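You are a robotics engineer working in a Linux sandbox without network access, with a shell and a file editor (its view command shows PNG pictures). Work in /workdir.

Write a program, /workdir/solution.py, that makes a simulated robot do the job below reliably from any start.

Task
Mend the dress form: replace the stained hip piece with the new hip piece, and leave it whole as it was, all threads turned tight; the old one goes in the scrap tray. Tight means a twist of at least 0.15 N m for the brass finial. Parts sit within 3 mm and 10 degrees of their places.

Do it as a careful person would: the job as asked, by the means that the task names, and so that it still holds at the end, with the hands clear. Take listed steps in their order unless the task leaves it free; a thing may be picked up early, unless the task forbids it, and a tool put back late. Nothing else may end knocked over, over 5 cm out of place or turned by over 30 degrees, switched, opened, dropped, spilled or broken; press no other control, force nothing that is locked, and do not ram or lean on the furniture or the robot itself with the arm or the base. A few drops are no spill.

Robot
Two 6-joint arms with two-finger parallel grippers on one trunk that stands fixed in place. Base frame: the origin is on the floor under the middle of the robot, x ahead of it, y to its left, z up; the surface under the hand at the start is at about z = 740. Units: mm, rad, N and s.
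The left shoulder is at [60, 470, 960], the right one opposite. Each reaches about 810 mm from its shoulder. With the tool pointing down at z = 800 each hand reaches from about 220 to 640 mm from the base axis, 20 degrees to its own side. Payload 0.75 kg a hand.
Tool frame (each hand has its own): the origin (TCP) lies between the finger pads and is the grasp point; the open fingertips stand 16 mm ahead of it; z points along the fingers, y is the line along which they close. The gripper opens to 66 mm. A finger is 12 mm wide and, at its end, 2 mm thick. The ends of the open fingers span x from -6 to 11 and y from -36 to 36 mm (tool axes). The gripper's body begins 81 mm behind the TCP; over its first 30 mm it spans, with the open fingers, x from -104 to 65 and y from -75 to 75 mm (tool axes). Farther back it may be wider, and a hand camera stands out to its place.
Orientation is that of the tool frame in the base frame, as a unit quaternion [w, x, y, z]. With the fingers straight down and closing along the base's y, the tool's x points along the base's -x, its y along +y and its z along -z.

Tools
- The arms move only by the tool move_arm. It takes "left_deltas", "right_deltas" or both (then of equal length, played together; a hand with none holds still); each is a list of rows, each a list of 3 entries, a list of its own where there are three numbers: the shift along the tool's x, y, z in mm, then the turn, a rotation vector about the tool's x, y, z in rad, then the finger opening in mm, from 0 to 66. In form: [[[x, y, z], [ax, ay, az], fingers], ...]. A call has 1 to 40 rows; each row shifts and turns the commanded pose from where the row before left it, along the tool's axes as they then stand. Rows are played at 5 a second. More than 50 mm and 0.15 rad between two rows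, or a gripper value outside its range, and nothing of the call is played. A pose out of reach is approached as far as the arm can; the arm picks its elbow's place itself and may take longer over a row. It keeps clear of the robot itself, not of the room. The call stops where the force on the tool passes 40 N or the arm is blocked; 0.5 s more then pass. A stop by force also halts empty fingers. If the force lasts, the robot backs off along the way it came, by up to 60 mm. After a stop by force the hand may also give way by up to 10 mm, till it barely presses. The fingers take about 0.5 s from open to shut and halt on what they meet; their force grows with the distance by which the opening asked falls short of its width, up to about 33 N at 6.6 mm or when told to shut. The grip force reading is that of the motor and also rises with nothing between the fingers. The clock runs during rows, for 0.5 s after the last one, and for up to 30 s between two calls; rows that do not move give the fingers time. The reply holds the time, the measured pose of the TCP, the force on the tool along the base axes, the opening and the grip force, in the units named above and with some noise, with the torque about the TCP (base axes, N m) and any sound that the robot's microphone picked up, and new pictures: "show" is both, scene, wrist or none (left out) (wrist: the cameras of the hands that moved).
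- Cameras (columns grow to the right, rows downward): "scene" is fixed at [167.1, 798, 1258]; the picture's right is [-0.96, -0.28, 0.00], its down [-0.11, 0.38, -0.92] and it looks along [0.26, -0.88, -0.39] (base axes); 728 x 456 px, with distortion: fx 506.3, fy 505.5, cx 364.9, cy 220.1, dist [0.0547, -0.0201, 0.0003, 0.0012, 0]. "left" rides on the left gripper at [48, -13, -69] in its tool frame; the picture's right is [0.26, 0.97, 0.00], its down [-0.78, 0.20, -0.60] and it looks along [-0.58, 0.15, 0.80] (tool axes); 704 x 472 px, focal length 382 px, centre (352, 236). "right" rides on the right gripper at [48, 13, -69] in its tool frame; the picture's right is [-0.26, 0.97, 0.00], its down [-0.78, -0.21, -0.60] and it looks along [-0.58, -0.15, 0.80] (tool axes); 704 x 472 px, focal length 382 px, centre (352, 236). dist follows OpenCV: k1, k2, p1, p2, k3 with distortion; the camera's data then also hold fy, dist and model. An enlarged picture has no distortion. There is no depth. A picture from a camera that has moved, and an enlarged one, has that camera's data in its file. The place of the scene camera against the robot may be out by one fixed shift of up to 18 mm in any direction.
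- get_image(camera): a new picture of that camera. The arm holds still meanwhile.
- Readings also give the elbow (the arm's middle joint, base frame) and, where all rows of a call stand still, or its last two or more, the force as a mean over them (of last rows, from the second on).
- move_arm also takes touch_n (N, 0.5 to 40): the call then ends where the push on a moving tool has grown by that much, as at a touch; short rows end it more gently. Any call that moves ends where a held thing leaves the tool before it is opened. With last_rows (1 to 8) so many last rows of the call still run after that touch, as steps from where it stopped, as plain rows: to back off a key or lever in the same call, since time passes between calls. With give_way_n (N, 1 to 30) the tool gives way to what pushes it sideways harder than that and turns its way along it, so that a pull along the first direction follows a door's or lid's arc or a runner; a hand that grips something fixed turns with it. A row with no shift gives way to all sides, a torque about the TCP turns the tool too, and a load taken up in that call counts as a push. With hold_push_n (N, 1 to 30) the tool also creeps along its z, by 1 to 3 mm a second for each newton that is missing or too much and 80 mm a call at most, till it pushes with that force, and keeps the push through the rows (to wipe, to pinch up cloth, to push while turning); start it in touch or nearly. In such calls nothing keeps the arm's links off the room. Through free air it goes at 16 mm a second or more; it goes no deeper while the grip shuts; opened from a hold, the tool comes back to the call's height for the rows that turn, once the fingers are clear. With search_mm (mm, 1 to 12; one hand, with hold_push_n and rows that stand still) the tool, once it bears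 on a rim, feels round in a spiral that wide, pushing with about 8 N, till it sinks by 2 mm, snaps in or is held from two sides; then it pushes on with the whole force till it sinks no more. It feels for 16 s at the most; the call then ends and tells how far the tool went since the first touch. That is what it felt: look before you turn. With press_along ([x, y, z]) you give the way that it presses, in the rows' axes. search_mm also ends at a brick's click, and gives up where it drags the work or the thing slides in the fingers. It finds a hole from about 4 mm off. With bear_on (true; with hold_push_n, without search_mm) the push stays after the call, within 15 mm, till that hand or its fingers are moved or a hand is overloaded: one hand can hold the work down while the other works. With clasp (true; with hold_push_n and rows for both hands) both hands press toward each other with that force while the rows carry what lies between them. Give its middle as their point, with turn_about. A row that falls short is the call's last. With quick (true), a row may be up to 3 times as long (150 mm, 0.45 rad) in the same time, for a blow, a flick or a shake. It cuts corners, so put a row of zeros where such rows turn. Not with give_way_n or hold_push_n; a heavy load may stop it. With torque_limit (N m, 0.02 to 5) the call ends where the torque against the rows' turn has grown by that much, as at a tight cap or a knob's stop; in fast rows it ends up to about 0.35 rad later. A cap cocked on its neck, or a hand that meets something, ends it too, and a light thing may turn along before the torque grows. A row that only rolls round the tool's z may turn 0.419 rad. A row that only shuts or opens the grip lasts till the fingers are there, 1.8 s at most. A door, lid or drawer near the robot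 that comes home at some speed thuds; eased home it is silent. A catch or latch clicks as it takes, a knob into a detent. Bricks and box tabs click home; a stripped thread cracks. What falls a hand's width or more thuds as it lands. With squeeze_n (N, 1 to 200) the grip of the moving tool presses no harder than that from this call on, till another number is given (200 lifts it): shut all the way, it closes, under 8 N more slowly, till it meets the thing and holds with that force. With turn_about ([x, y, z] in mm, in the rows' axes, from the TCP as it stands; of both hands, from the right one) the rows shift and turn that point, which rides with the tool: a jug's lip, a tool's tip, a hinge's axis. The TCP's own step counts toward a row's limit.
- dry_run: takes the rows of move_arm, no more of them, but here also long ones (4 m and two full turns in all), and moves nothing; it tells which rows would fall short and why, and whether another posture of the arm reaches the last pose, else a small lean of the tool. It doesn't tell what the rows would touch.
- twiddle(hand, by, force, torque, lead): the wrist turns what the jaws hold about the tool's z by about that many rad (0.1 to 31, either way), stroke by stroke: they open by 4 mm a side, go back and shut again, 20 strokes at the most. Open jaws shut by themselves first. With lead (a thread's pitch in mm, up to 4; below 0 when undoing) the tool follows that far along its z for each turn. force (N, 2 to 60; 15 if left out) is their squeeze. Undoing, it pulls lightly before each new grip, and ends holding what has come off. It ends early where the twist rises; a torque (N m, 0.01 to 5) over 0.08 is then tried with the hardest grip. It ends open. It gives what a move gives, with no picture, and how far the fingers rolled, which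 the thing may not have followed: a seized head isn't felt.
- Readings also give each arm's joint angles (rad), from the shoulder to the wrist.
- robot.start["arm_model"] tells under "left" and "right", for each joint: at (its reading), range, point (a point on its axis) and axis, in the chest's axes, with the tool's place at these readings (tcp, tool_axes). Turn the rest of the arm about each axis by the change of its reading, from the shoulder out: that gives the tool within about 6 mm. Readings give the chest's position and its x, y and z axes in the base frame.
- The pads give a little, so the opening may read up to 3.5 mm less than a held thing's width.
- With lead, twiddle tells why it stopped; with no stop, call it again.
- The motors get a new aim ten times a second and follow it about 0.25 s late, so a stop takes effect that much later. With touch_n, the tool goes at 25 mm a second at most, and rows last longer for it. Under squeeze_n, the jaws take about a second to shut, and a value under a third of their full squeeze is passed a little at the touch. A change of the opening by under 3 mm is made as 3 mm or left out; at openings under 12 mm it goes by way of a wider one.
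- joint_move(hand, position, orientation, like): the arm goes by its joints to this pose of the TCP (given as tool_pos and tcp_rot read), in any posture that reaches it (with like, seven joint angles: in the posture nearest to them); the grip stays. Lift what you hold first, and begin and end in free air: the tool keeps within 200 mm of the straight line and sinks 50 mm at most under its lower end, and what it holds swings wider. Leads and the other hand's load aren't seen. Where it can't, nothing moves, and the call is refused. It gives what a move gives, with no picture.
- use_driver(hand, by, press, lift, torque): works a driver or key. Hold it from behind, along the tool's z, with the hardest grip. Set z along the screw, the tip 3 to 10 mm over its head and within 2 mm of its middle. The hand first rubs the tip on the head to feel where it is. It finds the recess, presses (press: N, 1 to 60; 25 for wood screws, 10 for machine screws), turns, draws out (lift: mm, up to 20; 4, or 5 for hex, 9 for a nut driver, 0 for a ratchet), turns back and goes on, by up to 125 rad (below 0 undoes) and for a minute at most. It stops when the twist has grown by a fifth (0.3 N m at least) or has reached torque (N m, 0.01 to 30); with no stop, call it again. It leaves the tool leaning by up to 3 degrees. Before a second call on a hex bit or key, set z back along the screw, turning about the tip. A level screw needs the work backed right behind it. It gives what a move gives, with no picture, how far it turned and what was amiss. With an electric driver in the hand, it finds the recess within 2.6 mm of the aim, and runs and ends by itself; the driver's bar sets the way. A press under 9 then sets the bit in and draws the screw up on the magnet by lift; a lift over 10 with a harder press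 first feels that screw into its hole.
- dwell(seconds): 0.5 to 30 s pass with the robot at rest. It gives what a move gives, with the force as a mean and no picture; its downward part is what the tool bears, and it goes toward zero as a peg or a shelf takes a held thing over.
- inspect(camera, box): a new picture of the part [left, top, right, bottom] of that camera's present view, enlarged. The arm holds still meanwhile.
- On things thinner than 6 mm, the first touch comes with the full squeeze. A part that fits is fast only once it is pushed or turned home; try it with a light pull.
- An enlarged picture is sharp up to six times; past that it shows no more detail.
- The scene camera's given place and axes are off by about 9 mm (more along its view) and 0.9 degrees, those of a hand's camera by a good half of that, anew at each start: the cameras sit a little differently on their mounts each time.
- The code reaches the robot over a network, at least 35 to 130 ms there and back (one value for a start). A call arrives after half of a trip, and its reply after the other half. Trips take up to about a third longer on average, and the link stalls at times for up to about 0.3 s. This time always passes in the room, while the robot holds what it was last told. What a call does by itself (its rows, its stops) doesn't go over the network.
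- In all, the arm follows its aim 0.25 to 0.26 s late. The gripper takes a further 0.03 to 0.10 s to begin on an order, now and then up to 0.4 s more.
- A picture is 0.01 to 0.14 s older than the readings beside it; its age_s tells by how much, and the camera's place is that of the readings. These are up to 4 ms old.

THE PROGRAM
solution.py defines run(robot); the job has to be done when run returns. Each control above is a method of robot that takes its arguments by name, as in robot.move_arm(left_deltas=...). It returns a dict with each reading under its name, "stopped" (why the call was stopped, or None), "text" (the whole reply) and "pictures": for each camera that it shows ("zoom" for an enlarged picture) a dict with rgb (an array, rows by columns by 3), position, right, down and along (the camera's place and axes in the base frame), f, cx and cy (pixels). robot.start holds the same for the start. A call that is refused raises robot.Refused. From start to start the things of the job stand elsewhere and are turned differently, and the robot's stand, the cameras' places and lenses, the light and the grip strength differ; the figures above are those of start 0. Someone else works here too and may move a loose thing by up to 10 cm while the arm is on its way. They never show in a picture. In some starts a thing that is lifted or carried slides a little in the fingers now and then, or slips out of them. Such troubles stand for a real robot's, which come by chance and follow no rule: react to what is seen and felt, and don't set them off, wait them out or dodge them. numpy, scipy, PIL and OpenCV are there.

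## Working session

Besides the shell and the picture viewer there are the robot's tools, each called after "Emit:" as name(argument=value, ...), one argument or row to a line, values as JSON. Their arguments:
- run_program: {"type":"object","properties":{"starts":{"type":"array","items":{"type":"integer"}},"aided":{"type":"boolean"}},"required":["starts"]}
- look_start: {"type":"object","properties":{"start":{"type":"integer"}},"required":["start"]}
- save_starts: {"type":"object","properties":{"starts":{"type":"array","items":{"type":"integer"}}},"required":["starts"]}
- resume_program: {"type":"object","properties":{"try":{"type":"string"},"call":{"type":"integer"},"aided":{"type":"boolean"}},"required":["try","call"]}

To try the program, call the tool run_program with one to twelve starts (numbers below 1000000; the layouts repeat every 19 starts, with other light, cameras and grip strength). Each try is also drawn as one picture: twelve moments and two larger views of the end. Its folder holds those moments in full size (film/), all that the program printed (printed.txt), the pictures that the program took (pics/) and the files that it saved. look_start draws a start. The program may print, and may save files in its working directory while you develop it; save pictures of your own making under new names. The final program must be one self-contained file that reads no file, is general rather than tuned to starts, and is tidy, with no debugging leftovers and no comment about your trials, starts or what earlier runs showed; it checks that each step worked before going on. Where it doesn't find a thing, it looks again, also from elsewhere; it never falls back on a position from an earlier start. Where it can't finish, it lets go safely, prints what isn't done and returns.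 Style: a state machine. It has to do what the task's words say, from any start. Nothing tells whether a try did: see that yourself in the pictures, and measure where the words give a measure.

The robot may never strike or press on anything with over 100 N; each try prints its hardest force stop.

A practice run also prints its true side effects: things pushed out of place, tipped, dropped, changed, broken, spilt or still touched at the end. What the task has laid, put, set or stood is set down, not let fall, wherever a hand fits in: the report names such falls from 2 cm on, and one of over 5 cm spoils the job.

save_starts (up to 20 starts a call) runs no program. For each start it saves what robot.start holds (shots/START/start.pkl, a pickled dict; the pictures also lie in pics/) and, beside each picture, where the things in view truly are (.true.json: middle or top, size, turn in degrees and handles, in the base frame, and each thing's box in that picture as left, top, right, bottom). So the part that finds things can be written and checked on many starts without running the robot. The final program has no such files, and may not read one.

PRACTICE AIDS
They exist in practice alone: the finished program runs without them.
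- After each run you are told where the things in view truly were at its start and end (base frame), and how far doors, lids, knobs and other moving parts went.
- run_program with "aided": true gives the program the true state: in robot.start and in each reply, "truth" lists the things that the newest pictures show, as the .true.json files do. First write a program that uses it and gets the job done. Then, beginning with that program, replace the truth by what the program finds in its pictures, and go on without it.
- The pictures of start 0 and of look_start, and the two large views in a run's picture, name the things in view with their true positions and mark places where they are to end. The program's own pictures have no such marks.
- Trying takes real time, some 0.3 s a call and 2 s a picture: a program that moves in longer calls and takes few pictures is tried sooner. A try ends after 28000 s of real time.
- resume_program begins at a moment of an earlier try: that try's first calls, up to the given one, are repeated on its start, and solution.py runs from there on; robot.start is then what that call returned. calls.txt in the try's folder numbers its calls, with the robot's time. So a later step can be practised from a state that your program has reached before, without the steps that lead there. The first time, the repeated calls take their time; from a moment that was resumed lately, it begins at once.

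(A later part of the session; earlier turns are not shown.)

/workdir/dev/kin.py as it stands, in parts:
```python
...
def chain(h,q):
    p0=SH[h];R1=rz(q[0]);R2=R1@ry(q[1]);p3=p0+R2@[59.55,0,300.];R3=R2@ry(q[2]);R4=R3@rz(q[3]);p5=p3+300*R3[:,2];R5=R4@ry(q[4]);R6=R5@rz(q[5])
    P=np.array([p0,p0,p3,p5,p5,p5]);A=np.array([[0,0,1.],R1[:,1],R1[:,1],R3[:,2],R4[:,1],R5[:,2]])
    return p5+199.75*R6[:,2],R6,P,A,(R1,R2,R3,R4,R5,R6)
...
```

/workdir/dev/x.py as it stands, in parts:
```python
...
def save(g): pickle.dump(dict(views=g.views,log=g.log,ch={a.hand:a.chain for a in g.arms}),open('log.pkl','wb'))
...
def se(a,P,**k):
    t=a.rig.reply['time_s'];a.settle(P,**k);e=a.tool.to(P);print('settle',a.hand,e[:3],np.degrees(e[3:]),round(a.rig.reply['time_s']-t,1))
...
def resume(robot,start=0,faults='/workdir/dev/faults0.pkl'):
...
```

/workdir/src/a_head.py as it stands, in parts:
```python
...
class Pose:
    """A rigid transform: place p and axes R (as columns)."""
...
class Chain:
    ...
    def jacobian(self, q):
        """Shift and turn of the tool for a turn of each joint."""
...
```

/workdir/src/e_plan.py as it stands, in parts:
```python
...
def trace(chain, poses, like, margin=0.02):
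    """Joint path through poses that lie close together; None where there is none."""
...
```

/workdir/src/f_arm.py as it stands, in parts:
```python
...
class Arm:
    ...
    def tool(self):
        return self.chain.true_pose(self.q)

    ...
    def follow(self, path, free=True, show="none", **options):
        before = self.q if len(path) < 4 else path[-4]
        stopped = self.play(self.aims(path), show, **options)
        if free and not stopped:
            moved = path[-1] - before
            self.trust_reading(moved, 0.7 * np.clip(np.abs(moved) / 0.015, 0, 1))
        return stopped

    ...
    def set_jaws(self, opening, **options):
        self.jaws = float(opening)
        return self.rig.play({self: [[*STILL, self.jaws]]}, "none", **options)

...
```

```bash
cd /workdir; cat src/e_plan.py src/f_arm.py; cat dev/lib.py dev/x.py dev/dv.py dev/shp.py
```

```text
# ------------------------------------------------------- clearance and paths

def within_limits(q, margin=0.06):
    return bool((q > JOINT_LOW + margin).all() and (q < JOINT_HIGH - margin).all() and q[2] > 0.36)


def trace(chain, poses, like, margin=0.02):
    """Joint path through poses that lie close together; None where there is none."""
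    path, first = [], True
    for pose in poses:
        q = chain.joints_for(pose, like)
        if q is None or not within_limits(q, margin) or not first and np.abs(q - like).max() > 1.0:
            return None
        path.append(q)
        like, first = q, False
    return path


def eased(a, b, chain, pace=1.0):
    """Steps from a to b in joint space that start and end gently."""
    _, _, p, R = chain.links(np.linspace(a, b, 9))
    shift = np.linalg.norm(np.diff(p, axis=0), axis=1).max() / 40
    turn = np.linalg.norm(rot_log(R[1:] @ R[:-1].transpose(0, 2, 1)), axis=1).max() / 0.13
    count = int(max(8 * shift, 8 * turn, np.abs(b - a).max() / 0.25) / pace) + 1
    speeds = np.r_[0.5, np.ones(count - 1), 0.45, 0.15] if count > 1 else np.array([0.75, 0.25])
    return list(a + np.outer(np.cumsum(speeds) / speeds.sum(), b - a))


# ------------------------------------------------------------------- arms

class Trouble(Exception):
    """A step did not work out."""


OPEN = 66.0
STILL = ([0.0, 0.0, 0.0], [0.0, 0.0, 0.0])


class Arm:
    """Moves one arm by its joints, making up for sag and friction."""

    def __init__(self, rig, hand):
        self.rig, self.hand = rig, hand
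        self.chain = Chain(hand, rig.robot.start)
        self.jaws = OPEN
        self.read(rig.robot.start)
        self.command = self.q - self.chain.sag(self.q)

    @property
    def tool(self):
        return self.chain.true_pose(self.q)

    def read(self, reply):
        chain, hand = self.chain, self.hand
        coarse = np.delete(reply[hand + "_joint angles"], 2) * chain.signs
        picture = reply["pictures"].get(hand)
        if picture:
            R = nearest_rotation(np.transpose([picture[k] for k in ("right", "down", "along")])) @ chain.mount.R.T
        else:
            R = Rotation.from_quat(np.roll(reply[hand + "_tcp_rot"], -1)).as_matrix()
        noise = np.array([0.1] * 3 + [0.0003 if picture else 0.0007] * 3)
        J = chain.jacobian(coarse) / noise[:, None]
        miss = chain.read_pose(coarse).to(Pose(reply[hand + "_tool_pos"], R)) / noise
        self.q = coarse + np.linalg.solve(J.T @ J + np.eye(6) / 0.0007 ** 2, J.T @ miss)
        self.opening = reply[hand + "_opening"]
        self.force = np.array(reply.get(hand + "_mean force", reply[hand + "_force"]))
        self.torque = np.array(reply[hand + "_wrist_torque"])

    def aims(self, path, lead=1.0):
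        """Commands under which the joints follow the path."""
        way = np.diff([self.q, *path], axis=0)
        moving = np.clip(way * len(path) / 0.004, -1, 1)
        return [q - self.chain.sag(q) + lead * m * self.chain.stiction(q) for q, m in zip(path, moving)]

    def rows(self, aims):
        rows = []
        for goal in aims:
            count = int(np.abs(goal - self.command).max() / 0.4) + 1
            while True:
                poses = [self.chain.read_pose(q) for q in np.linspace(self.command, goal, count + 1)]
                steps = [(a.R.T @ (b.p - a.p), rot_log(a.R.T @ b.R)) for a, b in zip(poses, poses[1:])]
                if all(np.linalg.norm(shift) < 48 and np.linalg.norm(turn) < 0.145 for shift, turn in steps):
                    break
                count += 1
            rows += [[shift.tolist(), turn.tolist(), self.jaws] for shift, turn in steps]
            self.command = goal
        return rows

    def trust_reading(self, moved=np.zeros(6), share=1.0):
        """Corrects the reckoned command by the reading, after a move through free air."""
        trail = 0.8 * np.clip(moved / 0.01, -1, 1) * self.chain.stiction(self.q)
        self.command = self.command + share * (self.q - self.chain.sag(self.q) + trail - self.command)

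    def play(self, aims, show="none", **options):
        """Plays commands; returns why the call ended early, or None."""
        return self.rig.play({self: self.rows(aims)}, show, **options)

    def follow(self, path, free=True, show="none", **options):
        before = self.q if len(path) < 4 else path[-4]
        stopped = self.play(self.aims(path), show, **options)
        if free and not stopped:
            moved = path[-1] - before
            self.trust_reading(moved, 0.7 * np.clip(np.abs(moved) / 0.015, 0, 1))
        return stopped

    def line(self, goal, step, start=None):
        """Joint path along a straight line of the tool, in steps of about so many mm."""
        here = self.tool if start is None else start
        way = here.to(goal)
        count = int(max(np.linalg.norm(way[:3]), 150 * np.linalg.norm(way[3:])) / step) + 1
        path = trace(self.chain, [here.nudged(way * k / count) for k in range(1, count + 1)], self.q)
        if path is None:
            raise Trouble(f"the {self.hand} arm can't follow its line")
        return path

    def glide(self, goal, step=6.0, **options):
        return self.follow(self.line(goal, step), **options)

    def settle(self, goal, within=0.6, tries=5):
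        """Creeps onto a pose in free air; returns the distance that is left."""
        wanted = self.line(goal, 1e3)[-1]
        levers = np.linalg.norm(self.chain.jacobian(wanted) * np.repeat([1, 90], 3)[:, None], axis=0)
        for _ in range(tries):
            miss = self.tool.to(goal)
            if np.linalg.norm(miss[:3]) < within and np.linalg.norm(miss[3:]) < 0.018 * within:
                break
            way = wanted - self.q
            push = np.sign(way) * (np.abs(way) * levers > 0.45 * within)
            target = wanted - self.chain.sag(wanted) + 0.8 * push * self.chain.stiction(wanted)
            if self.play([target]):
                break
            self.command = self.command + 0.6 * np.abs(push) * (self.q - wanted)
        return np.linalg.norm(self.tool.p - goal.p)

    def set_jaws(self, opening, **options):
        self.jaws = float(opening)
        return self.rig.play({self: [[*STILL, self.jaws]]}, "none", **options)

    def look(self):
        self.rig.play({self: [[*STILL, self.jaws]]}, "wrist")
        return self.view(self.rig.reply["pictures"][self.hand])

    def view(self, picture):
        return View(self.chain, picture, self.q, self.opening)

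    def close_up(self, point, height):
        """An enlarged picture that spans so many mm round a point."""
        plain = self.rig.robot.start["pictures"][self.hand]
        size = np.array(plain["rgb"].shape[1::-1], float)
        x = self.chain.camera_pose(self.q).inv()(point)
        half = size / 2 * np.clip(plain["f"] * height / max(x[2], 1.0) / size[1], 1 / 6, 0.98)
        middle = np.clip(plain["f"] * x[:2] / max(x[2], 1.0) + size / 2, half, size - half)
        box = [int(round(edge)) for edge in np.r_[middle - half, middle + half]]
        return self.view(self.rig.robot.inspect(camera=self.hand, box=box)["pictures"]["zoom"])


class Rig:
    """Both arms and the link to the robot."""

    def __init__(self, robot):
        self.robot, self.reply = robot, robot.start
        self.arms = [Arm(self, hand) for hand in HANDS]

    def other(self, arm):
        return self.arms[1 - self.arms.index(arm)]

    def note(self, reply):
        self.reply = reply
        for arm in self.arms:
            arm.read(reply)

    def play(self, rows, show, **options):
        """Plays rows of one or both arms; returns why that ended early, or None."""
        count = max(len(r) for r in rows.values())
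        rows = {arm: r + [[*STILL, arm.jaws]] * (count - len(r)) for arm, r in rows.items()}
        for first in range(0, count, 40):
            deltas = {arm.hand + "_deltas": r[first:first + 40] for arm, r in rows.items()}
            self.note(self.robot.move_arm(show=show if first + 40 >= count else "none", **deltas, **options))
            stopped = self.reply["stopped"] or next(
                (f"{key}: {value}" for key, value in self.reply.items() if "out of reach" in key), None)
            if stopped:
                for arm in rows:
                    arm.trust_reading()
                return stopped
        return None
import glob,os
import numpy as np
np.set_printoptions(precision=2,suppress=True,linewidth=180)
__name__="lib"
for _f in sorted(glob.glob('/workdir/src/*.py')):
    exec(compile(open(_f).read(),_f,'exec'),globals())
"helpers for experiments"
from lib import *
import pickle
def setup(robot,faults=None):
    g=Rig(robot);g.views=[];g.log=[]
    if faults:
        for a in g.arms: a.chain.faults=faults[a.hand]
    return g
def save(g): pickle.dump(dict(views=g.views,log=g.log,ch={a.hand:a.chain for a in g.arms}),open('log.pkl','wb'))
def keep(g,v,tag): v.tag=tag;v.truth=g.reply.get('truth');g.views.append(v);return v
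def look_pose(ch,eye,target,pix=(0,-0.15),roll=0):
    d=rot_z(np.radians(roll))@ch.camera_mount().R@unit(np.array([pix[0],pix[1],1.]));w=unit(np.subtract(target,eye))
    dip=np.arcsin(np.clip(-w[2]/np.hypot(d[0],d[2]),-1,1))-np.arctan2(d[0],d[2])
    e=rot_y(np.pi/2+dip)@d;R=aim(heading(w)-heading(e),np.degrees(dip),roll)
    return Pose(np.array(eye)-R@ch.camera_mount().p,R)
def go(a,P,br=None):
    qs=[a.chain.joints_for(P,np.array([0,0,0,0,s,0])) for s in ((1,-1) if br is None else (br,))]
    qs=[q for q in qs if q is not None and within_limits(q)];q=min(qs,key=lambda q:abs(q[3]))
    st=a.follow(eased(a.q,q,a.chain));print('go',a.hand,q,a.tool.to(P)[:3],(a.q-q)*1e3,st,a.rig.reply['time_s'])
def gl(a,P,step=6,**k):
    st=a.glide(P,step,**k);e=a.tool.to(P);print('glide',a.hand,e[:3],np.degrees(e[3:]),'F',a.force,st,a.rig.reply['time_s'])
def se(a,P,**k):
    t=a.rig.reply['time_s'];a.settle(P,**k);e=a.tool.to(P);print('settle',a.hand,e[:3],np.degrees(e[3:]),round(a.rig.reply['time_s']-t,1))
def peek(a,X,az,dist,dz=0,**k):
    go(a,look_pose(a.chain,np.array(X)-dist*rot_z(np.radians(az))[:,0]+[0,0,dz],X,**k))
def truth(g,*names):
    print('   T',*[f"{t['name'][:9]} {t.get('centre')} {t['yaw']} {t.get('tilt')};" for t in g.reply.get('truth',[]) if any(n in t['name'] for n in names)])
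def resume(robot,start=0,faults='/workdir/dev/faults0.pkl'):
    s0=pickle.load(open(f'/workdir/shots/{start%19}/start.pkl','rb'))
    r=robot.start
    class W:
        def __getattr__(s,k): return getattr(robot,k)
    w=W();w.start=dict(s0);pass
    g=setup(w,pickle.load(open(faults,'rb')))
    g.note(robot.dwell(seconds=0.5))
    for a in g.arms:
        a.command=a.q-a.chain.sag(a.q); a.jaws=66.0 if a.opening>64 else a.opening
    return w,g
"offline helpers"
import sys; sys.path.insert(0,'/workdir/dev');sys.path.insert(0,'/workdir')
from lib import *
import pickle,glob,time
from mont import mont
def ld(r,chains=None):
    D=pickle.load(open(glob.glob(f'/workdir/runs/{r}_*/log.pkl')[0],'rb'));V=D['views']
    for v in V:
        v._tones={}
        if isinstance(getattr(v,'other',None),Pose): v.other=None
        if chains: v.chain=chains['left' if v.chain.side>0 else 'right']
        v.update()
    return V
def draw(v,bodies,others=(),z=2,crop=True,cam=None,size=700):
    w=v if cam is None else cam
    S=[Sighting(b,w,[o for o in list(bodies)+list(others) if o is not b],1.0) for b in bodies]
    uv=np.concatenate([s.uv for s in S])
    lo,hi=np.zeros(2),v.size.astype(float)
    if crop and len(uv):
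        c=(uv.min(0)+uv.max(0))/2;h=(uv.max(0)-uv.min(0)).max()/2*1.12+8;lo,hi=c-h,c+h
    z=size/(hi-lo).max()
    M=np.array([[-z,0,z*hi[0]],[0,-z,z*hi[1]]])
    im=cv2.warpAffine(v.rgb[...,::-1].copy(),M,tuple(np.int32((hi-lo)*z+0.01)),flags=cv2.INTER_CUBIC)
    im=(255*(im/255.)**0.8).astype(np.uint8)
    for b,s in zip(bodies,S):
        votes=s.pull(b.pose,w.camera,0.2)[4]
        for u,k in zip(s.uv,votes):
            p=(M@np.r_[u,1]*16).astype(int);cv2.circle(im,tuple(p),24,(0,255,0) if k>0.4 else (0,0,255),-1,cv2.LINE_AA,4)
    return im
def show(ims,cols,scale=1.0,labels=None,out='/workdir/v/a.jpg'): cv2.imwrite(out,mont(ims,cols,scale,labels))
def tpose(v,name):
    t=[t for t in v.truth if name in t['name']][0];c=t['centre'];return Pose([c[0],c[1],t['foot_top_z'][0]],rot_z(np.radians(t['yaw'])))
from dv import *
P0=dict(
 hip=[[0,39,26.5],[6,40.3,27.5],[12,40.7,28],[20,40,27.7],[30,38.2,26.5],[40,35,24.5],[50,31.8,22.3],[62,28.5,20]],hsq=[2.2],hseam=[0.95],
 bust=[[0,28.5,20,0],[10,30.2,20.4,1],[20,32,21,4],[28,33.5,21.3,8.5],[35,34.8,21.3,10.5],[42,36,21.2,8.5],[52,38,20.5,4],[62,40.7,18.5,1],[67,39.5,16.8,0],[70,36,15.7,0],[76,24,14,0],[81,16,12.9,0],[85,13.7,12.4,0],[88,13.3,12.3,0]],bsq=[2.2],bseam=[0.95],chest=[13,11],
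 band=[[0.3,29.3,20.9],[4.6,29.8,21.1]],
 fin=[[0,10.9],[2,10.9],[5.5,6.4],[8.7,6.4],[14,12.4],[21,12.4],[25.5,11.2],[30,6.8],[32,2]],
 ring=[[0,13.9],[1.5,15.4],[8.5,15.4],[10,13.9]],rbore=[7.4],fbore=[3.3],slot=[6.5,3.5,8.5,5.5],
 base=[[0,56],[12,56],[14,54],[20,20],[27,6]],collar=[43,18,6],post=[6,3,207],stud=[2.8,219.4,2.05],plate=[0.3,3,10])
def build(P):
    slot=P['slot']
    hip=Loft(P['hip'],P['hsq'][0],3.0);t=P['hseam'][0]
    seams=lambda l,t:[l.seam(a) for a in (0,t,np.pi-t,np.pi,np.pi+t,-t)]
    HIP=Shape([hip],[hip.rim(0),hip.rim(62),*seams(hip,t),oblong(slot[0],slot[1],62,1.5),oblong(slot[2],slot[3],0,2.5)],symmetry=2)
    bust=Loft(P['bust'],P['bsq'][0],3.0,P['chest']);band=Loft(P['band'],P['bsq'][0],3.0)
    BUST=Shape([bust,band],[band.rim(P['band'][0][0]),band.rim(P['band'][1][0]),bust.rim(88),*seams(bust,P['bseam'][0]),oblong(slot[0],slot[1],88,1.5),oblong(slot[2],slot[3],0,2.5)])
    fin=Loft(P['fin'],step=1.3);FIN=Shape([fin],[fin.rim(P['fin'][k][0]) for k in range(4)]+[circle(P['fbore'][0],0,1.3)],symmetry=0)
    ring=Loft(P['ring'],step=1.6);RING=Shape([ring],[ring.rim(0),ring.rim(10),circle(P['rbore'][0],0,1.3),circle(P['rbore'][0],10,1.3)],symmetry=0)
    base=Loft(P['base'],step=4);c=P['collar'];collar=Loft([(c[0],c[1]),(48,c[1])]);stem=Loft([(P['base'][-1][0],c[2]),(c[0],c[2])])
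    a,b,h=P['post'];r,zc,rt=P['stud'];stud=Loft([(h,r),(zc,r),(221,rt)],step=1.0)
    post=Loft([(48,a,b),(h,a,b)],12,3.0)
    STAND=Shape([base,stem,collar,post,stud],[base.rim(0),base.rim(P['base'][1][0]),collar.rim(48),collar.rim(c[0]),oblong(a,b,h,1.2),stud.rim(221)])
    return dict(hip=HIP,bust=BUST,fin=FIN,ring=RING,stand=STAND)
if __name__=='__main__' or sys.argv[0].endswith('shp.py'):
    S=build(P0);V=ld('007')
    F=Pose([464.5,86,740],rot_z(np.radians(-110)))
    B=[Body(n,S[n],F.raised(z)) for n,z in (('stand',0),('hip',48),('bust',110),('ring',198),('fin',208))]
    t=time.time();f=Fit({b:spread(2,2,0.3,2) for b in B},V[:20],view_spread=3);print(time.time()-t)
    for b in B: p=f.pose(b);print(b.name,p.p,p.tilt(),np.degrees(p.yaw()),f.score(b),f.doubt(b))
    print(f.state[5:]*[1,1,1,57,57,57])
    B2=[b.at(f.pose(b)) for b in B]
    show([draw(V[i],B2,cam=V[i].nudged(f.state[5+i]),size=640) for i in (1,5,13,2,6,7)],3)
```

```bash
cd /workdir; git add -A . >/dev/null 2>&1 --dry-run | head -1; cat .gitignore 2>/dev/null; ls runs; cat mont.py; python3 - <<'E'
import json,glob
for s in range(19):
    f=sorted(glob.glob(f'/workdir/shots/{s}/**/*.true.json',recursive=True))
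    T={}
    for k in f:
        d=json.load(open(k))
        d=d if isinstance(d,list) else d.get('things',d)
        for t in d: T[t['name']]=t
    if s==0:
        for t in T.values(): print(t)
    print(s,[(n[:9],t.get('centre'),t.get('yaw'),t.get('tilt')) for n,t in T.items() if any(k in n for k in ('new','tray','stand','board'))])
E
```

```text
002_start0
003_start0
004_start0
005_start0
006_start0
007_start0
008_start0
009_start0
010_start0
011_start0
012_start0
013_start0
014_start0
015_start0
016_start0
import sys, cv2, numpy as np
def mont(ims, cols, scale=1.0, labels=None):
    ims=[cv2.resize(i,None,fx=scale,fy=scale,interpolation=cv2.INTER_AREA if scale<1 else cv2.INTER_CUBIC) for i in ims]
    h=max(i.shape[0] for i in ims); w=max(i.shape[1] for i in ims)
    rows=(len(ims)+cols-1)//cols
    o=np.zeros((rows*h,cols*w,3),np.uint8)
    for k,i in enumerate(ims):
        o[k//cols*h:k//cols*h+i.shape[0],k%cols*w:k%cols*w+i.shape[1]]=i
        if labels: cv2.putText(o,str(labels[k]),(k%cols*w+4,k//cols*h+18),0,0.6,(0,255,255),2)
    return o
if __name__=='__main__':
    out,cols,scale=sys.argv[1],int(sys.argv[2]),float(sys.argv[3])
    fs=sys.argv[4:]
    cv2.imwrite(out,mont([cv2.imread(f) for f in fs],cols,scale,['/'.join([f.split('/')[-3] if f.count('/')>1 else '',f.split('/')[-1][:-4]]) for f in fs]))
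{'name': 'dress form stand', 'centre': [465.0, 86.0, 851.0], 'size': [112.0, 112.0, 221.0], 'yaw': -110.0, 'tilt': 0, 'foot_top_z': [740.0, 961.0], 'box': [281, 299, 343, 338]}
{'name': 'new hip piece', 'centre': [253.0, 279.0, 783.0], 'size': [81.0, 56.0, 62.0], 'yaw': -70.0, 'tilt': 0, 'foot_top_z': [752.0, 814.0], 'box': [383, 368, 426, 441]}
{'name': 'bust piece', 'centre': [463.0, 86.0, 894.0], 'size': [74.0, 47.0, 88.0], 'yaw': -110.0, 'tilt': 0, 'foot_top_z': [850.0, 938.0], 'box': [292, 223, 330, 274]}
{'name': 'oak neck ring', 'centre': [465.0, 86.0, 943.0], 'size': [31.0, 31.0, 10.0], 'yaw': -110.0, 'tilt': 0, 'foot_top_z': [938.0, 948.0], 'box': [301, 213, 320, 225]}
{'name': 'brass finial', 'centre': [465.0, 86.0, 964.0], 'size': [25.0, 25.0, 32.0], 'yaw': -110.0, 'tilt': 0, 'foot_top_z': [948.0, 980.0], 'box': [302, 198, 317, 218]}
{'name': 'stained hip piece', 'centre': [465.0, 86.0, 819.0], 'size': [81.0, 56.0, 62.0], 'yaw': -110.0, 'tilt': 0, 'foot_top_z': [788.0, 850.0], 'box': [292, 266, 332, 309]}
{'name': 'form scrap', 'top': [357.0, -320.0, 744.0], 'size': [164.0, 164.0], 'yaw': -91.0}
{'name': 'spare part board', 'centre': [293.0, 277.0, 746.0], 'size': [150.0, 160.0, 12.0], 'yaw': -68.0, 'tilt': 0, 'foot_top_z': [740.0, 752.0], 'box': [318, 372, 445, 459]}
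{'name': 'scrap tray', 'centre': [357.0, -320.0, 757.0], 'size': [170.0, 170.0, 35.0], 'yaw': -91.0, 'tilt': 0, 'foot_top_z': [740.0, 775.0], 'box': [372, 210, 452, 257]}
0 [('dress for', [465.0, 86.0, 851.0], -110.0, 0), ('new hip p', [253.0, 279.0, 783.0], -70.0, 0), ('spare par', [293.0, 277.0, 746.0], -68.0, 0), ('scrap tra', [357.0, -320.0, 757.0], -91.0, 0)]
1 [('dress for', [308.0, -106.0, 851.0], -68.0, 0), ('new hip p', [354.0, 313.0, 777.0], 20.0, 13), ('scrap tra', [336.0, -313.0, 757.0], -65.0, 0), ('spare par', [325.0, 213.0, 746.0], -89.0, 0)]
2 [('dress for', [367.0, 1.0, 851.0], -23.0, 0), ('new hip p', [450.0, 221.0, 783.0], 129.0, 0), ('spare par', [395.0, 268.0, 746.0], -121.0, 0), ('scrap tra', [430.0, -207.0, 757.0], -90.0, 0)]
3 [('dress for', [428.0, -58.0, 851.0], -35.0, 0), ('new hip p', [502.0, 256.0, 783.0], -180.0, 0), ('scrap tra', [393.0, -287.0, 757.0], -125.0, 0), ('spare par', [443.0, 246.0, 746.0], -71.0, 0)]
4 [('dress for', [379.0, 38.0, 851.0], -90.0, 0), ('new hip p', [372.0, 314.0, 783.0], -94.0, 0), ('spare par', [392.0, 321.0, 746.0], -97.0, 0)]
5 [('dress for', [395.0, 8.0, 851.0], -141.0, 0), ('new hip p', [337.0, 273.0, 777.0], -130.0, 10), ('spare par', [354.0, 376.0, 746.0], -97.0, 0), ('scrap tra', [406.0, -232.0, 757.0], -89.0, 0)]
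6 [('dress for', [292.0, 72.0, 851.0], -96.0, 0), ('new hip p', [350.0, 273.0, 783.0], 51.0, 0), ('spare par', [384.0, 303.0, 746.0], -85.0, 0)]
7 [('dress for', [406.0, -79.0, 851.0], -112.0, 0), ('new hip p', [370.0, 302.0, 776.0], 155.0, 12), ('spare par', [333.0, 205.0, 746.0], -107.0, 0), ('scrap tra', [372.0, -385.0, 757.0], -70.0, 0)]
8 [('dress for', [477.0, 82.0, 851.0], -91.0, 0), ('new hip p', [505.0, 249.0, 783.0], 137.0, 0)]
9 [('dress for', [467.0, 98.0, 851.0], -46.0, 0), ('new hip p', [408.0, 313.0, 780.0], 47.0, 18), ('scrap tra', [372.0, -131.0, 757.0], -100.0, 0), ('spare par', [339.0, 386.0, 746.0], -77.0, 0)]
10 [('dress for', [475.0, 115.0, 851.0], -72.0, 0), ('new hip p', [388.0, 283.0, 783.0], 11.0, 0), ('spare par', [447.0, 321.0, 746.0], -104.0, 0), ('scrap tra', [414.0, -263.0, 757.0], -64.0, 0)]
11 [('dress for', [398.0, 25.0, 851.0], -131.0, 0), ('new hip p', [469.0, 287.0, 778.0], 22.0, 19), ('scrap tra', [444.0, -201.0, 757.0], -64.0, 0), ('spare par', [411.0, 393.0, 746.0], -107.0, 0)]
12 [('dress for', [294.0, 181.0, 851.0], -86.0, 0), ('new hip p', [355.0, 376.0, 783.0], 111.0, 0), ('spare par', [373.0, 439.0, 746.0], -108.0, 0)]
13 [('dress for', [304.0, 55.0, 851.0], -41.0, 0), ('new hip p', [320.0, 382.0, 777.0], -164.0, 12), ('spare par', [313.0, 278.0, 746.0], -110.0, 0), ('scrap tra', [394.0, -291.0, 757.0], -91.0, 0)]
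14 [('dress for', [479.0, 67.0, 851.0], -112.0, 0), ('new hip p', [349.0, 294.0, 781.0], 16.0, 17), ('scrap tra', [341.0, -214.0, 757.0], -82.0, 0), ('spare par', [426.0, 337.0, 746.0], -71.0, 0)]
15 [('dress for', [482.0, 145.0, 851.0], -81.0, 0), ('new hip p', [418.0, 456.0, 781.0], -70.0, 16), ('spare par', [471.0, 388.0, 746.0], -63.0, 0)]
16 [('dress for', [502.0, 101.0, 851.0], -124.0, 0), ('new hip p', [429.0, 426.0, 777.0], -5.0, 15), ('scrap tra', [396.0, -251.0, 757.0], -52.0, 0), ('spare par', [447.0, 329.0, 746.0], -91.0, 0)]
17 [('dress for', [453.0, -52.0, 851.0], -98.0, 0), ('new hip p', [513.0, 203.0, 783.0], -14.0, 0), ('scrap tra', [398.0, -360.0, 757.0], -76.0, 0), ('spare par', [467.0, 247.0, 746.0], -88.0, 0)]
18 [('dress for', [500.0, -94.0, 851.0], -49.0, 0), ('new hip p', [503.0, 287.0, 778.0], 31.0, 12), ('scrap tra', [358.0, -342.0, 757.0], -92.0, 0), ('spare par', [428.0, 217.0, 746.0], -117.0, 0)]
```

View /workdir/start0/pics/000_scene.png

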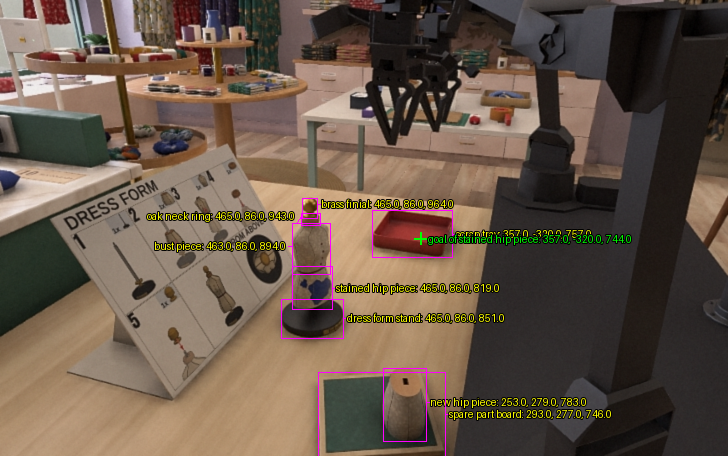

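```bash
cd /workdir; printf 'runs/\nshots/\nv/\nstart0/\n*.pyc\n' > .gitignore; git add -A >/dev/null; git commit -qm "work so far" 2>&1 | tail -1; ls runs/015_start0; tail -5 runs/015_start0/calls.txt | cut -c1-200; cat runs/015_start0/solution.py 2>/dev/null; tail -30 runs/015_start0/printed.txt
```

```text
bash: line 71: git: command not found
calls.txt
film
film.png
log.pkl
pics
printed.txt
solution.py
270 471.1 s move_arm
271 472.1 s move_arm
272 473.0 s move_arm
273 474.0 s move_arm
274 474.1 s inspect
import sys; sys.path.insert(0,'/workdir/dev')
from x import *
def run(robot):
    robot,g=resume(robot)
    try: job(robot,g)
    finally: save(g)
def job(robot,g):
    L,R=g.arms
    L.jaws=0.
    F=np.array([464.5,84,0.])
    def at(az,z): return Pose(F+[0,0,z],aim(az,70))
    def swing(a0,a1,z0,z1,step=7,**k):
        n=int(abs(a1-a0)/step)+1
        p=trace(L.chain,[at(a0+(a1-a0)*i/n,z0+(z1-z0)*i/n) for i in range(1,n+1)],L.q)
        st=L.follow(p,**k);e=L.tool.to(at(a1,z1));print('swing',a1,e[:3],np.degrees(e[3:]),'F',L.force,'T',L.torque,st,g.reply['time_s'])
    a0,a1=-43-70,-43+70
    swing(a1,a1-30,1005,1005);swing(a1-30,a1,1005,1000)
    gl(L,at(a1,988),3);se(L,at(a1,988));keep(g,R.close_up(F+[0,0,960],35),'over');truth(g,'stand','finial')
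    gl(L,at(a1,974),1.5,free=False);keep(g,R.close_up(F+[0,0,960],35),'on');truth(g,'stand','finial')
    z=976
    for k in range(15):
        swing(a1,a0,z-1,z-1.4,step=8,free=False);truth(g,'stand','finial')
        if k<2 or k>13: keep(g,R.close_up(F+[0,0,955],35),'tw')
        L.set_jaws(36);z-=0.39
        swing(a0,a1,z,z,step=8);se(L,at(a1,z),within=1,tries=2);L.set_jaws(0)
    L.set_jaws(0,squeeze_n=200)
    for i in range(28):
        swing(a1-5*i,a1-5*i-5,z-1,z-1,step=2.6,free=False);truth(g,'stand','finial');g.log.append((L.command.copy(),L.q.copy(),g.reply))
    keep(g,R.close_up(F+[0,0,955],35),'tight')
    print(g.reply['text'])
swing -93 [-3.68 -4.17 -0.54] [-0.66  0.07 -0.88] F [-4.   4.6  0.4] T [-0.03 -0.15  0.06] None 470.2
   T dress for [470.0, 85.0, 851.0] -114.0 0; brass fin [471.0, 85.0, 964.0] 42.0 0;
swing -98 [-3.81 -4.24 -0.58] [-0.44  0.13 -0.92] F [-4.4  5.7 -0.2] T [ 0.07 -0.12  0.08] None 471.1
   T dress for [470.0, 85.0, 851.0] -114.0 0; brass fin [471.0, 85.0, 964.0] 37.0 0;
swing -103 [-4.22 -3.79 -0.66] [-0.49  0.03 -1.03] F [-3.6  5.3 -0.4] T [-0.06 -0.16  0.02] None 472.1
   T dress for [470.0, 85.0, 851.0] -114.0 0; brass fin [471.0, 85.0, 965.0] 32.0 1;
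swing -108 [-3.99 -4.38 -0.55] [-0.56  0.31 -1.07] F [-4.5  5.5  0. ] T [-0.08 -0.14  0.09] None 473.0
   T dress for [470.0, 86.0, 851.0] -115.0 0; brass fin [471.0, 85.0, 964.0] 27.0 0;
swing -113 [-3.74 -4.17 -0.51] [-0.26  0.12 -0.98] F [-5.3  5.2  0. ] T [-0.1  -0.18  0.05] None 474.0
   T dress for [470.0, 85.0, 851.0] -115.0 0; brass fin [470.0, 85.0, 964.0] 22.0 0;
time_s: 474.0
left_tool_pos: [471.2, 87.5, 973.4]
left_tcp_rot: [0.11, 0.805, 0.559, -0.167]
left_force: [-5.3, 5.2, 0.0]
left_wrist_torque: [-0.1, -0.18, 0.05]
left_opening: 23.2
left_grasp_force: 32.0
left_joint angles: [0.613, 0.698, 0.0, 0.853, 0.391, 1.499, -1.326]
left_elbow: [254.9, 333.1, 1151.0]
right_tool_pos: [415.5, -23.0, 972.2]
right_tcp_rot: [0.423, -0.48, 0.723, 0.261]
right_force: [1.0, 0.8, 0.3]
right_wrist_torque: [0.01, 0.0, -0.01]
right_opening: 66.0
right_grasp_force: 0.1
right_joint angles: [0.798, 0.311, 0.0, 1.799, 1.504, 0.295, -1.714]
right_elbow: [164.1, -364.0, 1226.8]
left joints allow a turn about the tool's z of: [1.571, -4.363]
chest position: [-0.0, -0.1, 960.2]
chest axes: [[1.0, 0.0, 0.0], [0.0, 1.0, -0.0001], [0.0, 0.0001, 1.0]]bash: git: command not found
```

```bash
cd /workdir; rm .gitignore; mkdir -p snap; cat > solution.py <<'E'
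import sys; sys.path.insert(0,'/workdir/dev')
from x import *
def run(robot):
    robot,g=resume(robot)
    try: job(robot,g)
    finally: save(g)
def job(robot,g):
    L,R=g.arms
    F=np.array([468.3,86,0.])
    def at(az,z): return Pose(F+[0,0,z],aim(az,70))
    def tr(n): 
        t=[t for t in g.reply.get('truth',[]) if n in t['name']]
        return (t[0]['centre'],t[0]['yaw'],t[0].get('tilt')) if t else None
    def swing(a0,a1,z0,z1,step=7,say=True,**k):
        n=int(abs(a1-a0)/step)+1
        p=trace(L.chain,[at(a0+(a1-a0)*i/n,z0+(z1-z0)*i/n) for i in range(1,n+1)],L.q)
        st=L.follow(p,**k);e=L.tool.to(at(a1,z1))
        tau=L.chain.jacobian(L.q).T@np.r_[L.force*1e-3,L.torque]
        if say: print(a1,e[:3].round(1),'lag6 %.0f'%(1e3*(L.command-L.q)[5]),'tau6 %.2f Tz %.2f'%(tau[5],L.torque[2]),tr('stand'),tr('finial')[1:],st,[v for k,v in g.reply.items() if 'sound' in k or 'heard' in k])
    a0,a1=-43-70,-43+70
    z=970.5
    for k in range(2):
        L.set_jaws(36)
        swing(a0,a1,z,z,step=8,say=False);se(L,at(a1,z),within=0.7,tries=3);L.set_jaws(0,squeeze_n=200);print('shut',L.opening)
        if k==0:
            swing(a1,a1-70,z,z,free=False)
        for i in range(7 if k==0 else 0,14):
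            swing(a1-10*i,a1-10*i-10,z,z,step=2.6,free=False);g.log.append((L.command.copy(),L.q.copy(),g.reply))
            if abs(tr('stand')[1]+115)>15: return
E
```

```text
(no output)
```

Emit:
resume_program(
  try="015_start0",
  call=273,
  aided=true,
)

```text
start 0: the program ran to its end; ended at 511 s after 26 calls; force stops 0; side effects: form finial is still touched; picture: runs/017_start0/film.png
truly, at the start (base frame, mm): dress form stand middle [465.0, 86.0, 851.0], turned -110.0 degrees; new hip piece middle [253.0, 279.0, 783.0], turned -70.0 degrees; bust piece middle [463.0, 86.0, 894.0], turned -110.0 degrees; oak neck ring middle [465.0, 86.0, 943.0], turned -110.0 degrees; brass finial middle [465.0, 86.0, 964.0], turned -110.0 degrees; stained hip piece middle [465.0, 86.0, 819.0], turned -110.0 degrees; form scrap top [357.0, -320.0, 744.0], turned -91.0 degrees; spare part board middle [293.0, 277.0, 746.0], turned -68.0 degrees; scrap tray middle [357.0, -320.0, 757.0], turned -91.0 degrees
truly, at the end (base frame, mm): dress form stand middle [469.0, 86.0, 851.0], turned -133.0 degrees; new hip piece middle [253.0, 279.0, 783.0], turned -70.0 degrees; bust piece middle [467.0, 87.0, 894.0], turned -133.0 degrees; oak neck ring middle [469.0, 86.0, 943.0], turned -54.0 degrees; brass finial middle [469.0, 86.0, 964.0], turned -123.0 degrees; stained hip piece middle [469.0, 86.0, 819.0], turned -133.0 degrees; form scrap top [357.0, -320.0, 744.0], turned -91.0 degrees; dress form leaflet middle [669.0, 122.0, 873.0], turned -92.0 degrees; spare part board middle [293.0, 277.0, 746.0], turned -68.0 degrees; scrap tray middle [357.0, -320.0, 757.0], turned -91.0 degrees
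settle left [-0.21  0.58 -0.13] [ 0.08 -0.05  0.05] 2.2
shut 23.5
-43 [ 0.7 -0.5  0.7] lag6 11 tau6 -0.04 Tz 0.10 ([470.0, 86.0, 851.0], -115.0, 0) (-48.0, 0) None []
-53 [ 0.6 -0.5  0.7] lag6 11 tau6 -0.06 Tz 0.12 ([470.0, 86.0, 851.0], -115.0, 0) (-58.0, 0) None []
-63 [ 0.5 -0.8  0.9] lag6 6 tau6 -0.12 Tz 0.18 ([470.0, 86.0, 851.0], -115.0, 0) (-68.0, 0) None []
-73 [ 0.3 -0.6  0.7] lag6 13 tau6 -0.17 Tz 0.22 ([470.0, 86.0, 851.0], -115.0, 0) (-78.0, 0) None []
-83 [0.3 0.5 0.9] lag6 20 tau6 -0.20 Tz 0.23 ([470.0, 86.0, 851.0], -115.0, 0) (-81.0, 0) None []
-93 [0.8 1.5 3.3] lag6 14 tau6 -0.07 Tz 0.16 ([470.0, 86.0, 851.0], -115.0, 0) (-86.0, 0) None []
-103 [1.7 1.7 3.4] lag6 16 tau6 -0.14 Tz 0.18 ([470.0, 86.0, 851.0], -116.0, 0) (-96.0, 0) None []
-113 [2.1 1.6 3.5] lag6 13 tau6 -0.10 Tz 0.21 ([470.0, 86.0, 851.0], -116.0, 0) (-106.0, 0) None []
settle left [-0.35  0.3   1.77] [-0.05  0.03 -0.05] 2.2
shut 23.2
17 [ 0.1 -0.7  0.8] lag6 25 tau6 -0.33 Tz 0.32 ([470.0, 86.0, 851.0], -122.0, 0) (-112.0, 0) None []
7 [ 0.7 -0.8  0.5] lag6 25 tau6 -0.23 Tz 0.24 ([470.0, 86.0, 851.0], -123.0, 0) (-113.0, 0) None []
-3 [ 1.4 -0.7  0.7] lag6 9 tau6 -0.10 Tz 0.11 ([470.0, 86.0, 851.0], -123.0, 0) (-113.0, 0) None []
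-13 [ 0.7 -0.4  1. ] lag6 21 tau6 -0.27 Tz 0.33 ([469.0, 85.0, 851.0], -125.0, 0) (-115.0, 0) None []
-23 [ 1.1 -1.2  1. ] lag6 18 tau6 -0.23 Tz 0.31 ([469.0, 86.0, 851.0], -133.0, 0) (-123.0, 0) None []
```

```bash
cd /workdir; cat > solution.py <<'E'
import sys; sys.path.insert(0,'/workdir/dev')
from x import *
def run(robot):
    robot,g=resume(robot)
    try: job(robot,g)
    finally: save(g)
def job(robot,g):
    L,R=g.arms
    F=np.array([467.6,86.7,0.])
    def at(az,z): return Pose(F+[0,0,z],aim(az,70))
    def tr(n): 
        t=[t for t in g.reply.get('truth',[]) if n in t['name']]
        return t[0]['yaw'] if t else np.nan
    def swing(a0,a1,z0,z1,step=7,say=True,**k):
        n=int(abs(a1-a0)/step)+1
        p=trace(L.chain,[at(a0+(a1-a0)*i/n,z0+(z1-z0)*i/n) for i in range(1,n+1)],L.q)
        st=L.follow(p,**k);e=L.tool.to(at(a1,z1))
        tau=L.chain.jacobian(L.q).T@np.r_[L.force*1e-3,L.torque]
        if say: print(a1,'z%.1f Fz%.0f'%(L.tool.p[2],L.force[2]),'lag%.0f'%(1e3*(L.command-L.q)[5]),'t6 %.2f Tz %.2f'%(tau[5],L.torque[2]),'st%.0f rel%.0f ring%.0f'%(tr('stand'),tr('finial')-tr('stand'),tr('ring')-tr('stand')),L.opening,st or '',*[v for k,v in g.reply.items() if 'sound' in k or 'heard' in k])
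    z=974
    L.set_jaws(36)
    swing(-23,-23,971,z+2,say=False)
    swing(-23,20,z+2,z,step=8,say=False);se(L,at(20,z),within=0.7,tries=3);L.set_jaws(0,squeeze_n=200);print('shut',L.opening)
    swing(20,20.1,z,z-6,free=False)
    a=20
    for d,n in ((-6,9),(6,14),(-5,18)):
        for i in range(n):
            swing(a,a+d,z-6,z-6,step=2.6,free=False);a+=d;g.log.append((L.command.copy(),L.q.copy(),g.reply))
        print()
E
```

```text
(no output)
```

Emit:
resume_program(
  try="017_start0",
  call=26,
  aided=true,
)

```text
start 0: the program ran to its end; ended at 84 s after 50 calls; force stops 0; side effects: form finial is still touched; picture: runs/018_start0/film.png
truly, at the start (base frame, mm): dress form stand middle [465.0, 86.0, 851.0], turned -110.0 degrees; new hip piece middle [253.0, 279.0, 783.0], turned -70.0 degrees; bust piece middle [463.0, 86.0, 894.0], turned -110.0 degrees; oak neck ring middle [465.0, 86.0, 943.0], turned -110.0 degrees; brass finial middle [465.0, 86.0, 964.0], turned -110.0 degrees; stained hip piece middle [465.0, 86.0, 819.0], turned -110.0 degrees; form scrap top [357.0, -320.0, 744.0], turned -91.0 degrees; spare part board middle [293.0, 277.0, 746.0], turned -68.0 degrees; scrap tray middle [357.0, -320.0, 757.0], turned -91.0 degrees
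truly, at the end (base frame, mm): dress form stand middle [453.0, 91.0, 854.0], turned -116.0 degrees; new hip piece middle [253.0, 279.0, 783.0], turned -70.0 degrees; bust piece middle [447.0, 93.0, 896.0], turned -116.0 degrees; oak neck ring middle [445.0, 94.0, 945.0], turned -116.0 degrees; brass finial middle [443.0, 95.0, 966.0], turned -116.0 degrees; stained hip piece middle [456.0, 89.0, 822.0], turned -116.0 degrees; form scrap top [357.0, -320.0, 744.0], turned -91.0 degrees; dress form leaflet middle [669.0, 122.0, 873.0], turned -92.0 degrees; spare part board middle [293.0, 277.0, 746.0], turned -68.0 degrees; scrap tray middle [357.0, -320.0, 757.0], turned -91.0 degrees
-0.25 Tz 0.27 st-113 rel1 ring1 24.0 
2 z973.9 Fz3 lag14 t6 -0.15 Tz 0.13 st-113 rel0 ring0 23.5 
-4 z973.2 Fz4 lag17 t6 -0.16 Tz 0.18 st-113 rel0 ring0 23.3 
-10 z972.9 Fz3 lag18 t6 -0.19 Tz 0.23 st-114 rel0 ring0 23.3 
-16 z972.4 Fz4 lag13 t6 -0.25 Tz 0.28 st-114 rel-1 ring0 23.2 
-22 z972.5 Fz3 lag6 t6 -0.04 Tz 0.04 st-117 rel-1 ring0 23.0 
-28 z972.8 Fz4 lag12 t6 -0.14 Tz 0.13 st-117 rel-1 ring0 22.3 
-34 z972.5 Fz5 lag7 t6 -0.10 Tz 0.14 st-120 rel0 ring0 22.0 

-28 z972.5 Fz4 lag-8 t6 0.10 Tz -0.09 st-120 rel0 ring0 21.3 
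-22 z972.7 Fz4 lag-1 t6 0.01 Tz -0.03 st-117 rel0 ring0 21.0 
-16 z972.9 Fz4 lag-5 t6 0.06 Tz -0.06 st-117 rel0 ring0 20.4 
-10 z972.8 Fz2 lag-7 t6 0.05 Tz -0.04 st-117 rel0 ring0 19.7 
-4 z972.9 Fz4 lag-11 t6 0.17 Tz -0.16 st-117 rel0 ring0 19.1 
2 z973.0 Fz4 lag-13 t6 0.20 Tz -0.21 st-117 rel0 ring0 18.5 
8 z973.1 Fz4 lag-6 t6 0.10 Tz -0.14 st-117 rel0 ring0 17.1 
14 z974.9 Fz-0 lag0 t6 0.02 Tz -0.01 st-117 rel1 ring0 0.0 stopped in row 3 (left hand): the held thing left the tool; the commanded pose is now the measured one
20 z974.5 Fz5 lag-4 t6 0.05 Tz -0.06 st-116 rel0 ring0 0.0 
26 z974.5 Fz3 lag-7 t6 0.08 Tz -0.09 st-116 rel0 ring0 0.0 
32 z973.7 Fz3 lag-7 t6 0.03 Tz -0.04 st-116 rel0 ring0 0.0 
38 z973.7 Fz5 lag-5 t6 0.05 Tz -0.07 st-116 rel0 ring0 0.0 
44 z973.7 Fz3 lag-3 t6 0.08 Tz -0.08 st-115 rel0 ring0 0.0 
50 z973.7 Fz4 lag-9 t6 0.07 Tz -0.07 st-115 rel0 ring0 0.0 

45 z973.3 Fz5 lag6 t6 -0.05 Tz 0.06 st-115 rel0 ring0 0.0 
40 z973.1 Fz4 lag10 t6 -0.04 Tz 0.05 st-115 rel0 ring0 0.0 
35 z973.0 Fz4 lag5 t6 -0.04 Tz 0.04 st-115 rel0 ring0 0.0 
30 z972.9 Fz4 lag3 t6 -0.01 Tz 0.03 st-115 rel0 ring0 0.0 
25 z973.2 Fz4 lag5 t6 -0.05 Tz 0.06 st-116 rel1 ring0 0.0 
20 z973.5 Fz5 lag10 t6 -0.04 Tz 0.06 st-116 rel0 ring0 0.0 
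15 z973.4 Fz4 lag9 t6 -0.06 Tz 0.06 st-116 rel0 ring0 0.0 
10 z973.1 Fz4 lag4 t6 -0.03 Tz 0.02 st-116 rel0 ring0 0.0 
5 z973.2 Fz4 lag4 t6 -0.07 Tz 0.06 st-116 rel0 ring0 0.0 
0 z973.3 Fz4 lag7 t6 -0.03 Tz 0.03 st-116 rel0 ring0 0.0 
-5 z973.2 Fz4 lag10 t6 -0.06 Tz 0.05 st-116 rel0 ring0 0.0 
-10 z972.9 Fz3 lag11 t6 -0.04 Tz 0.04 st-116 rel0 ring0 0.0 
-15 z972.7 Fz4 lag3 t6 -0.04 Tz 0.05 st-116 rel0 ring0 0.0 
-20 z972.4 Fz4 lag9 t6 -0.08 Tz 0.08 st-116 rel0 ring0 0.0 
-25 z972.1 Fz4 lag4 t6 -0.02 Tz 0.02 st-116 rel0 ring0 0.0 
-30 z971.5 Fz3 lag13 t6 -0.05 Tz 0.05 st-116 rel0 ring0 0.0 
-35 z971.1 Fz3 lag14 t6 -0.01 Tz 0.01 st-116 rel0 ring0 0.0 
-40 z971.0 Fz2 lag15 t6 -0.08 Tz 0.09 st-116 rel0 ring0 0.0
```

```bash
cd /workdir; tail -2 runs/017_start0/calls.txt
```

```text
298 509.3 s move_arm
299 510.7 s move_arm
```

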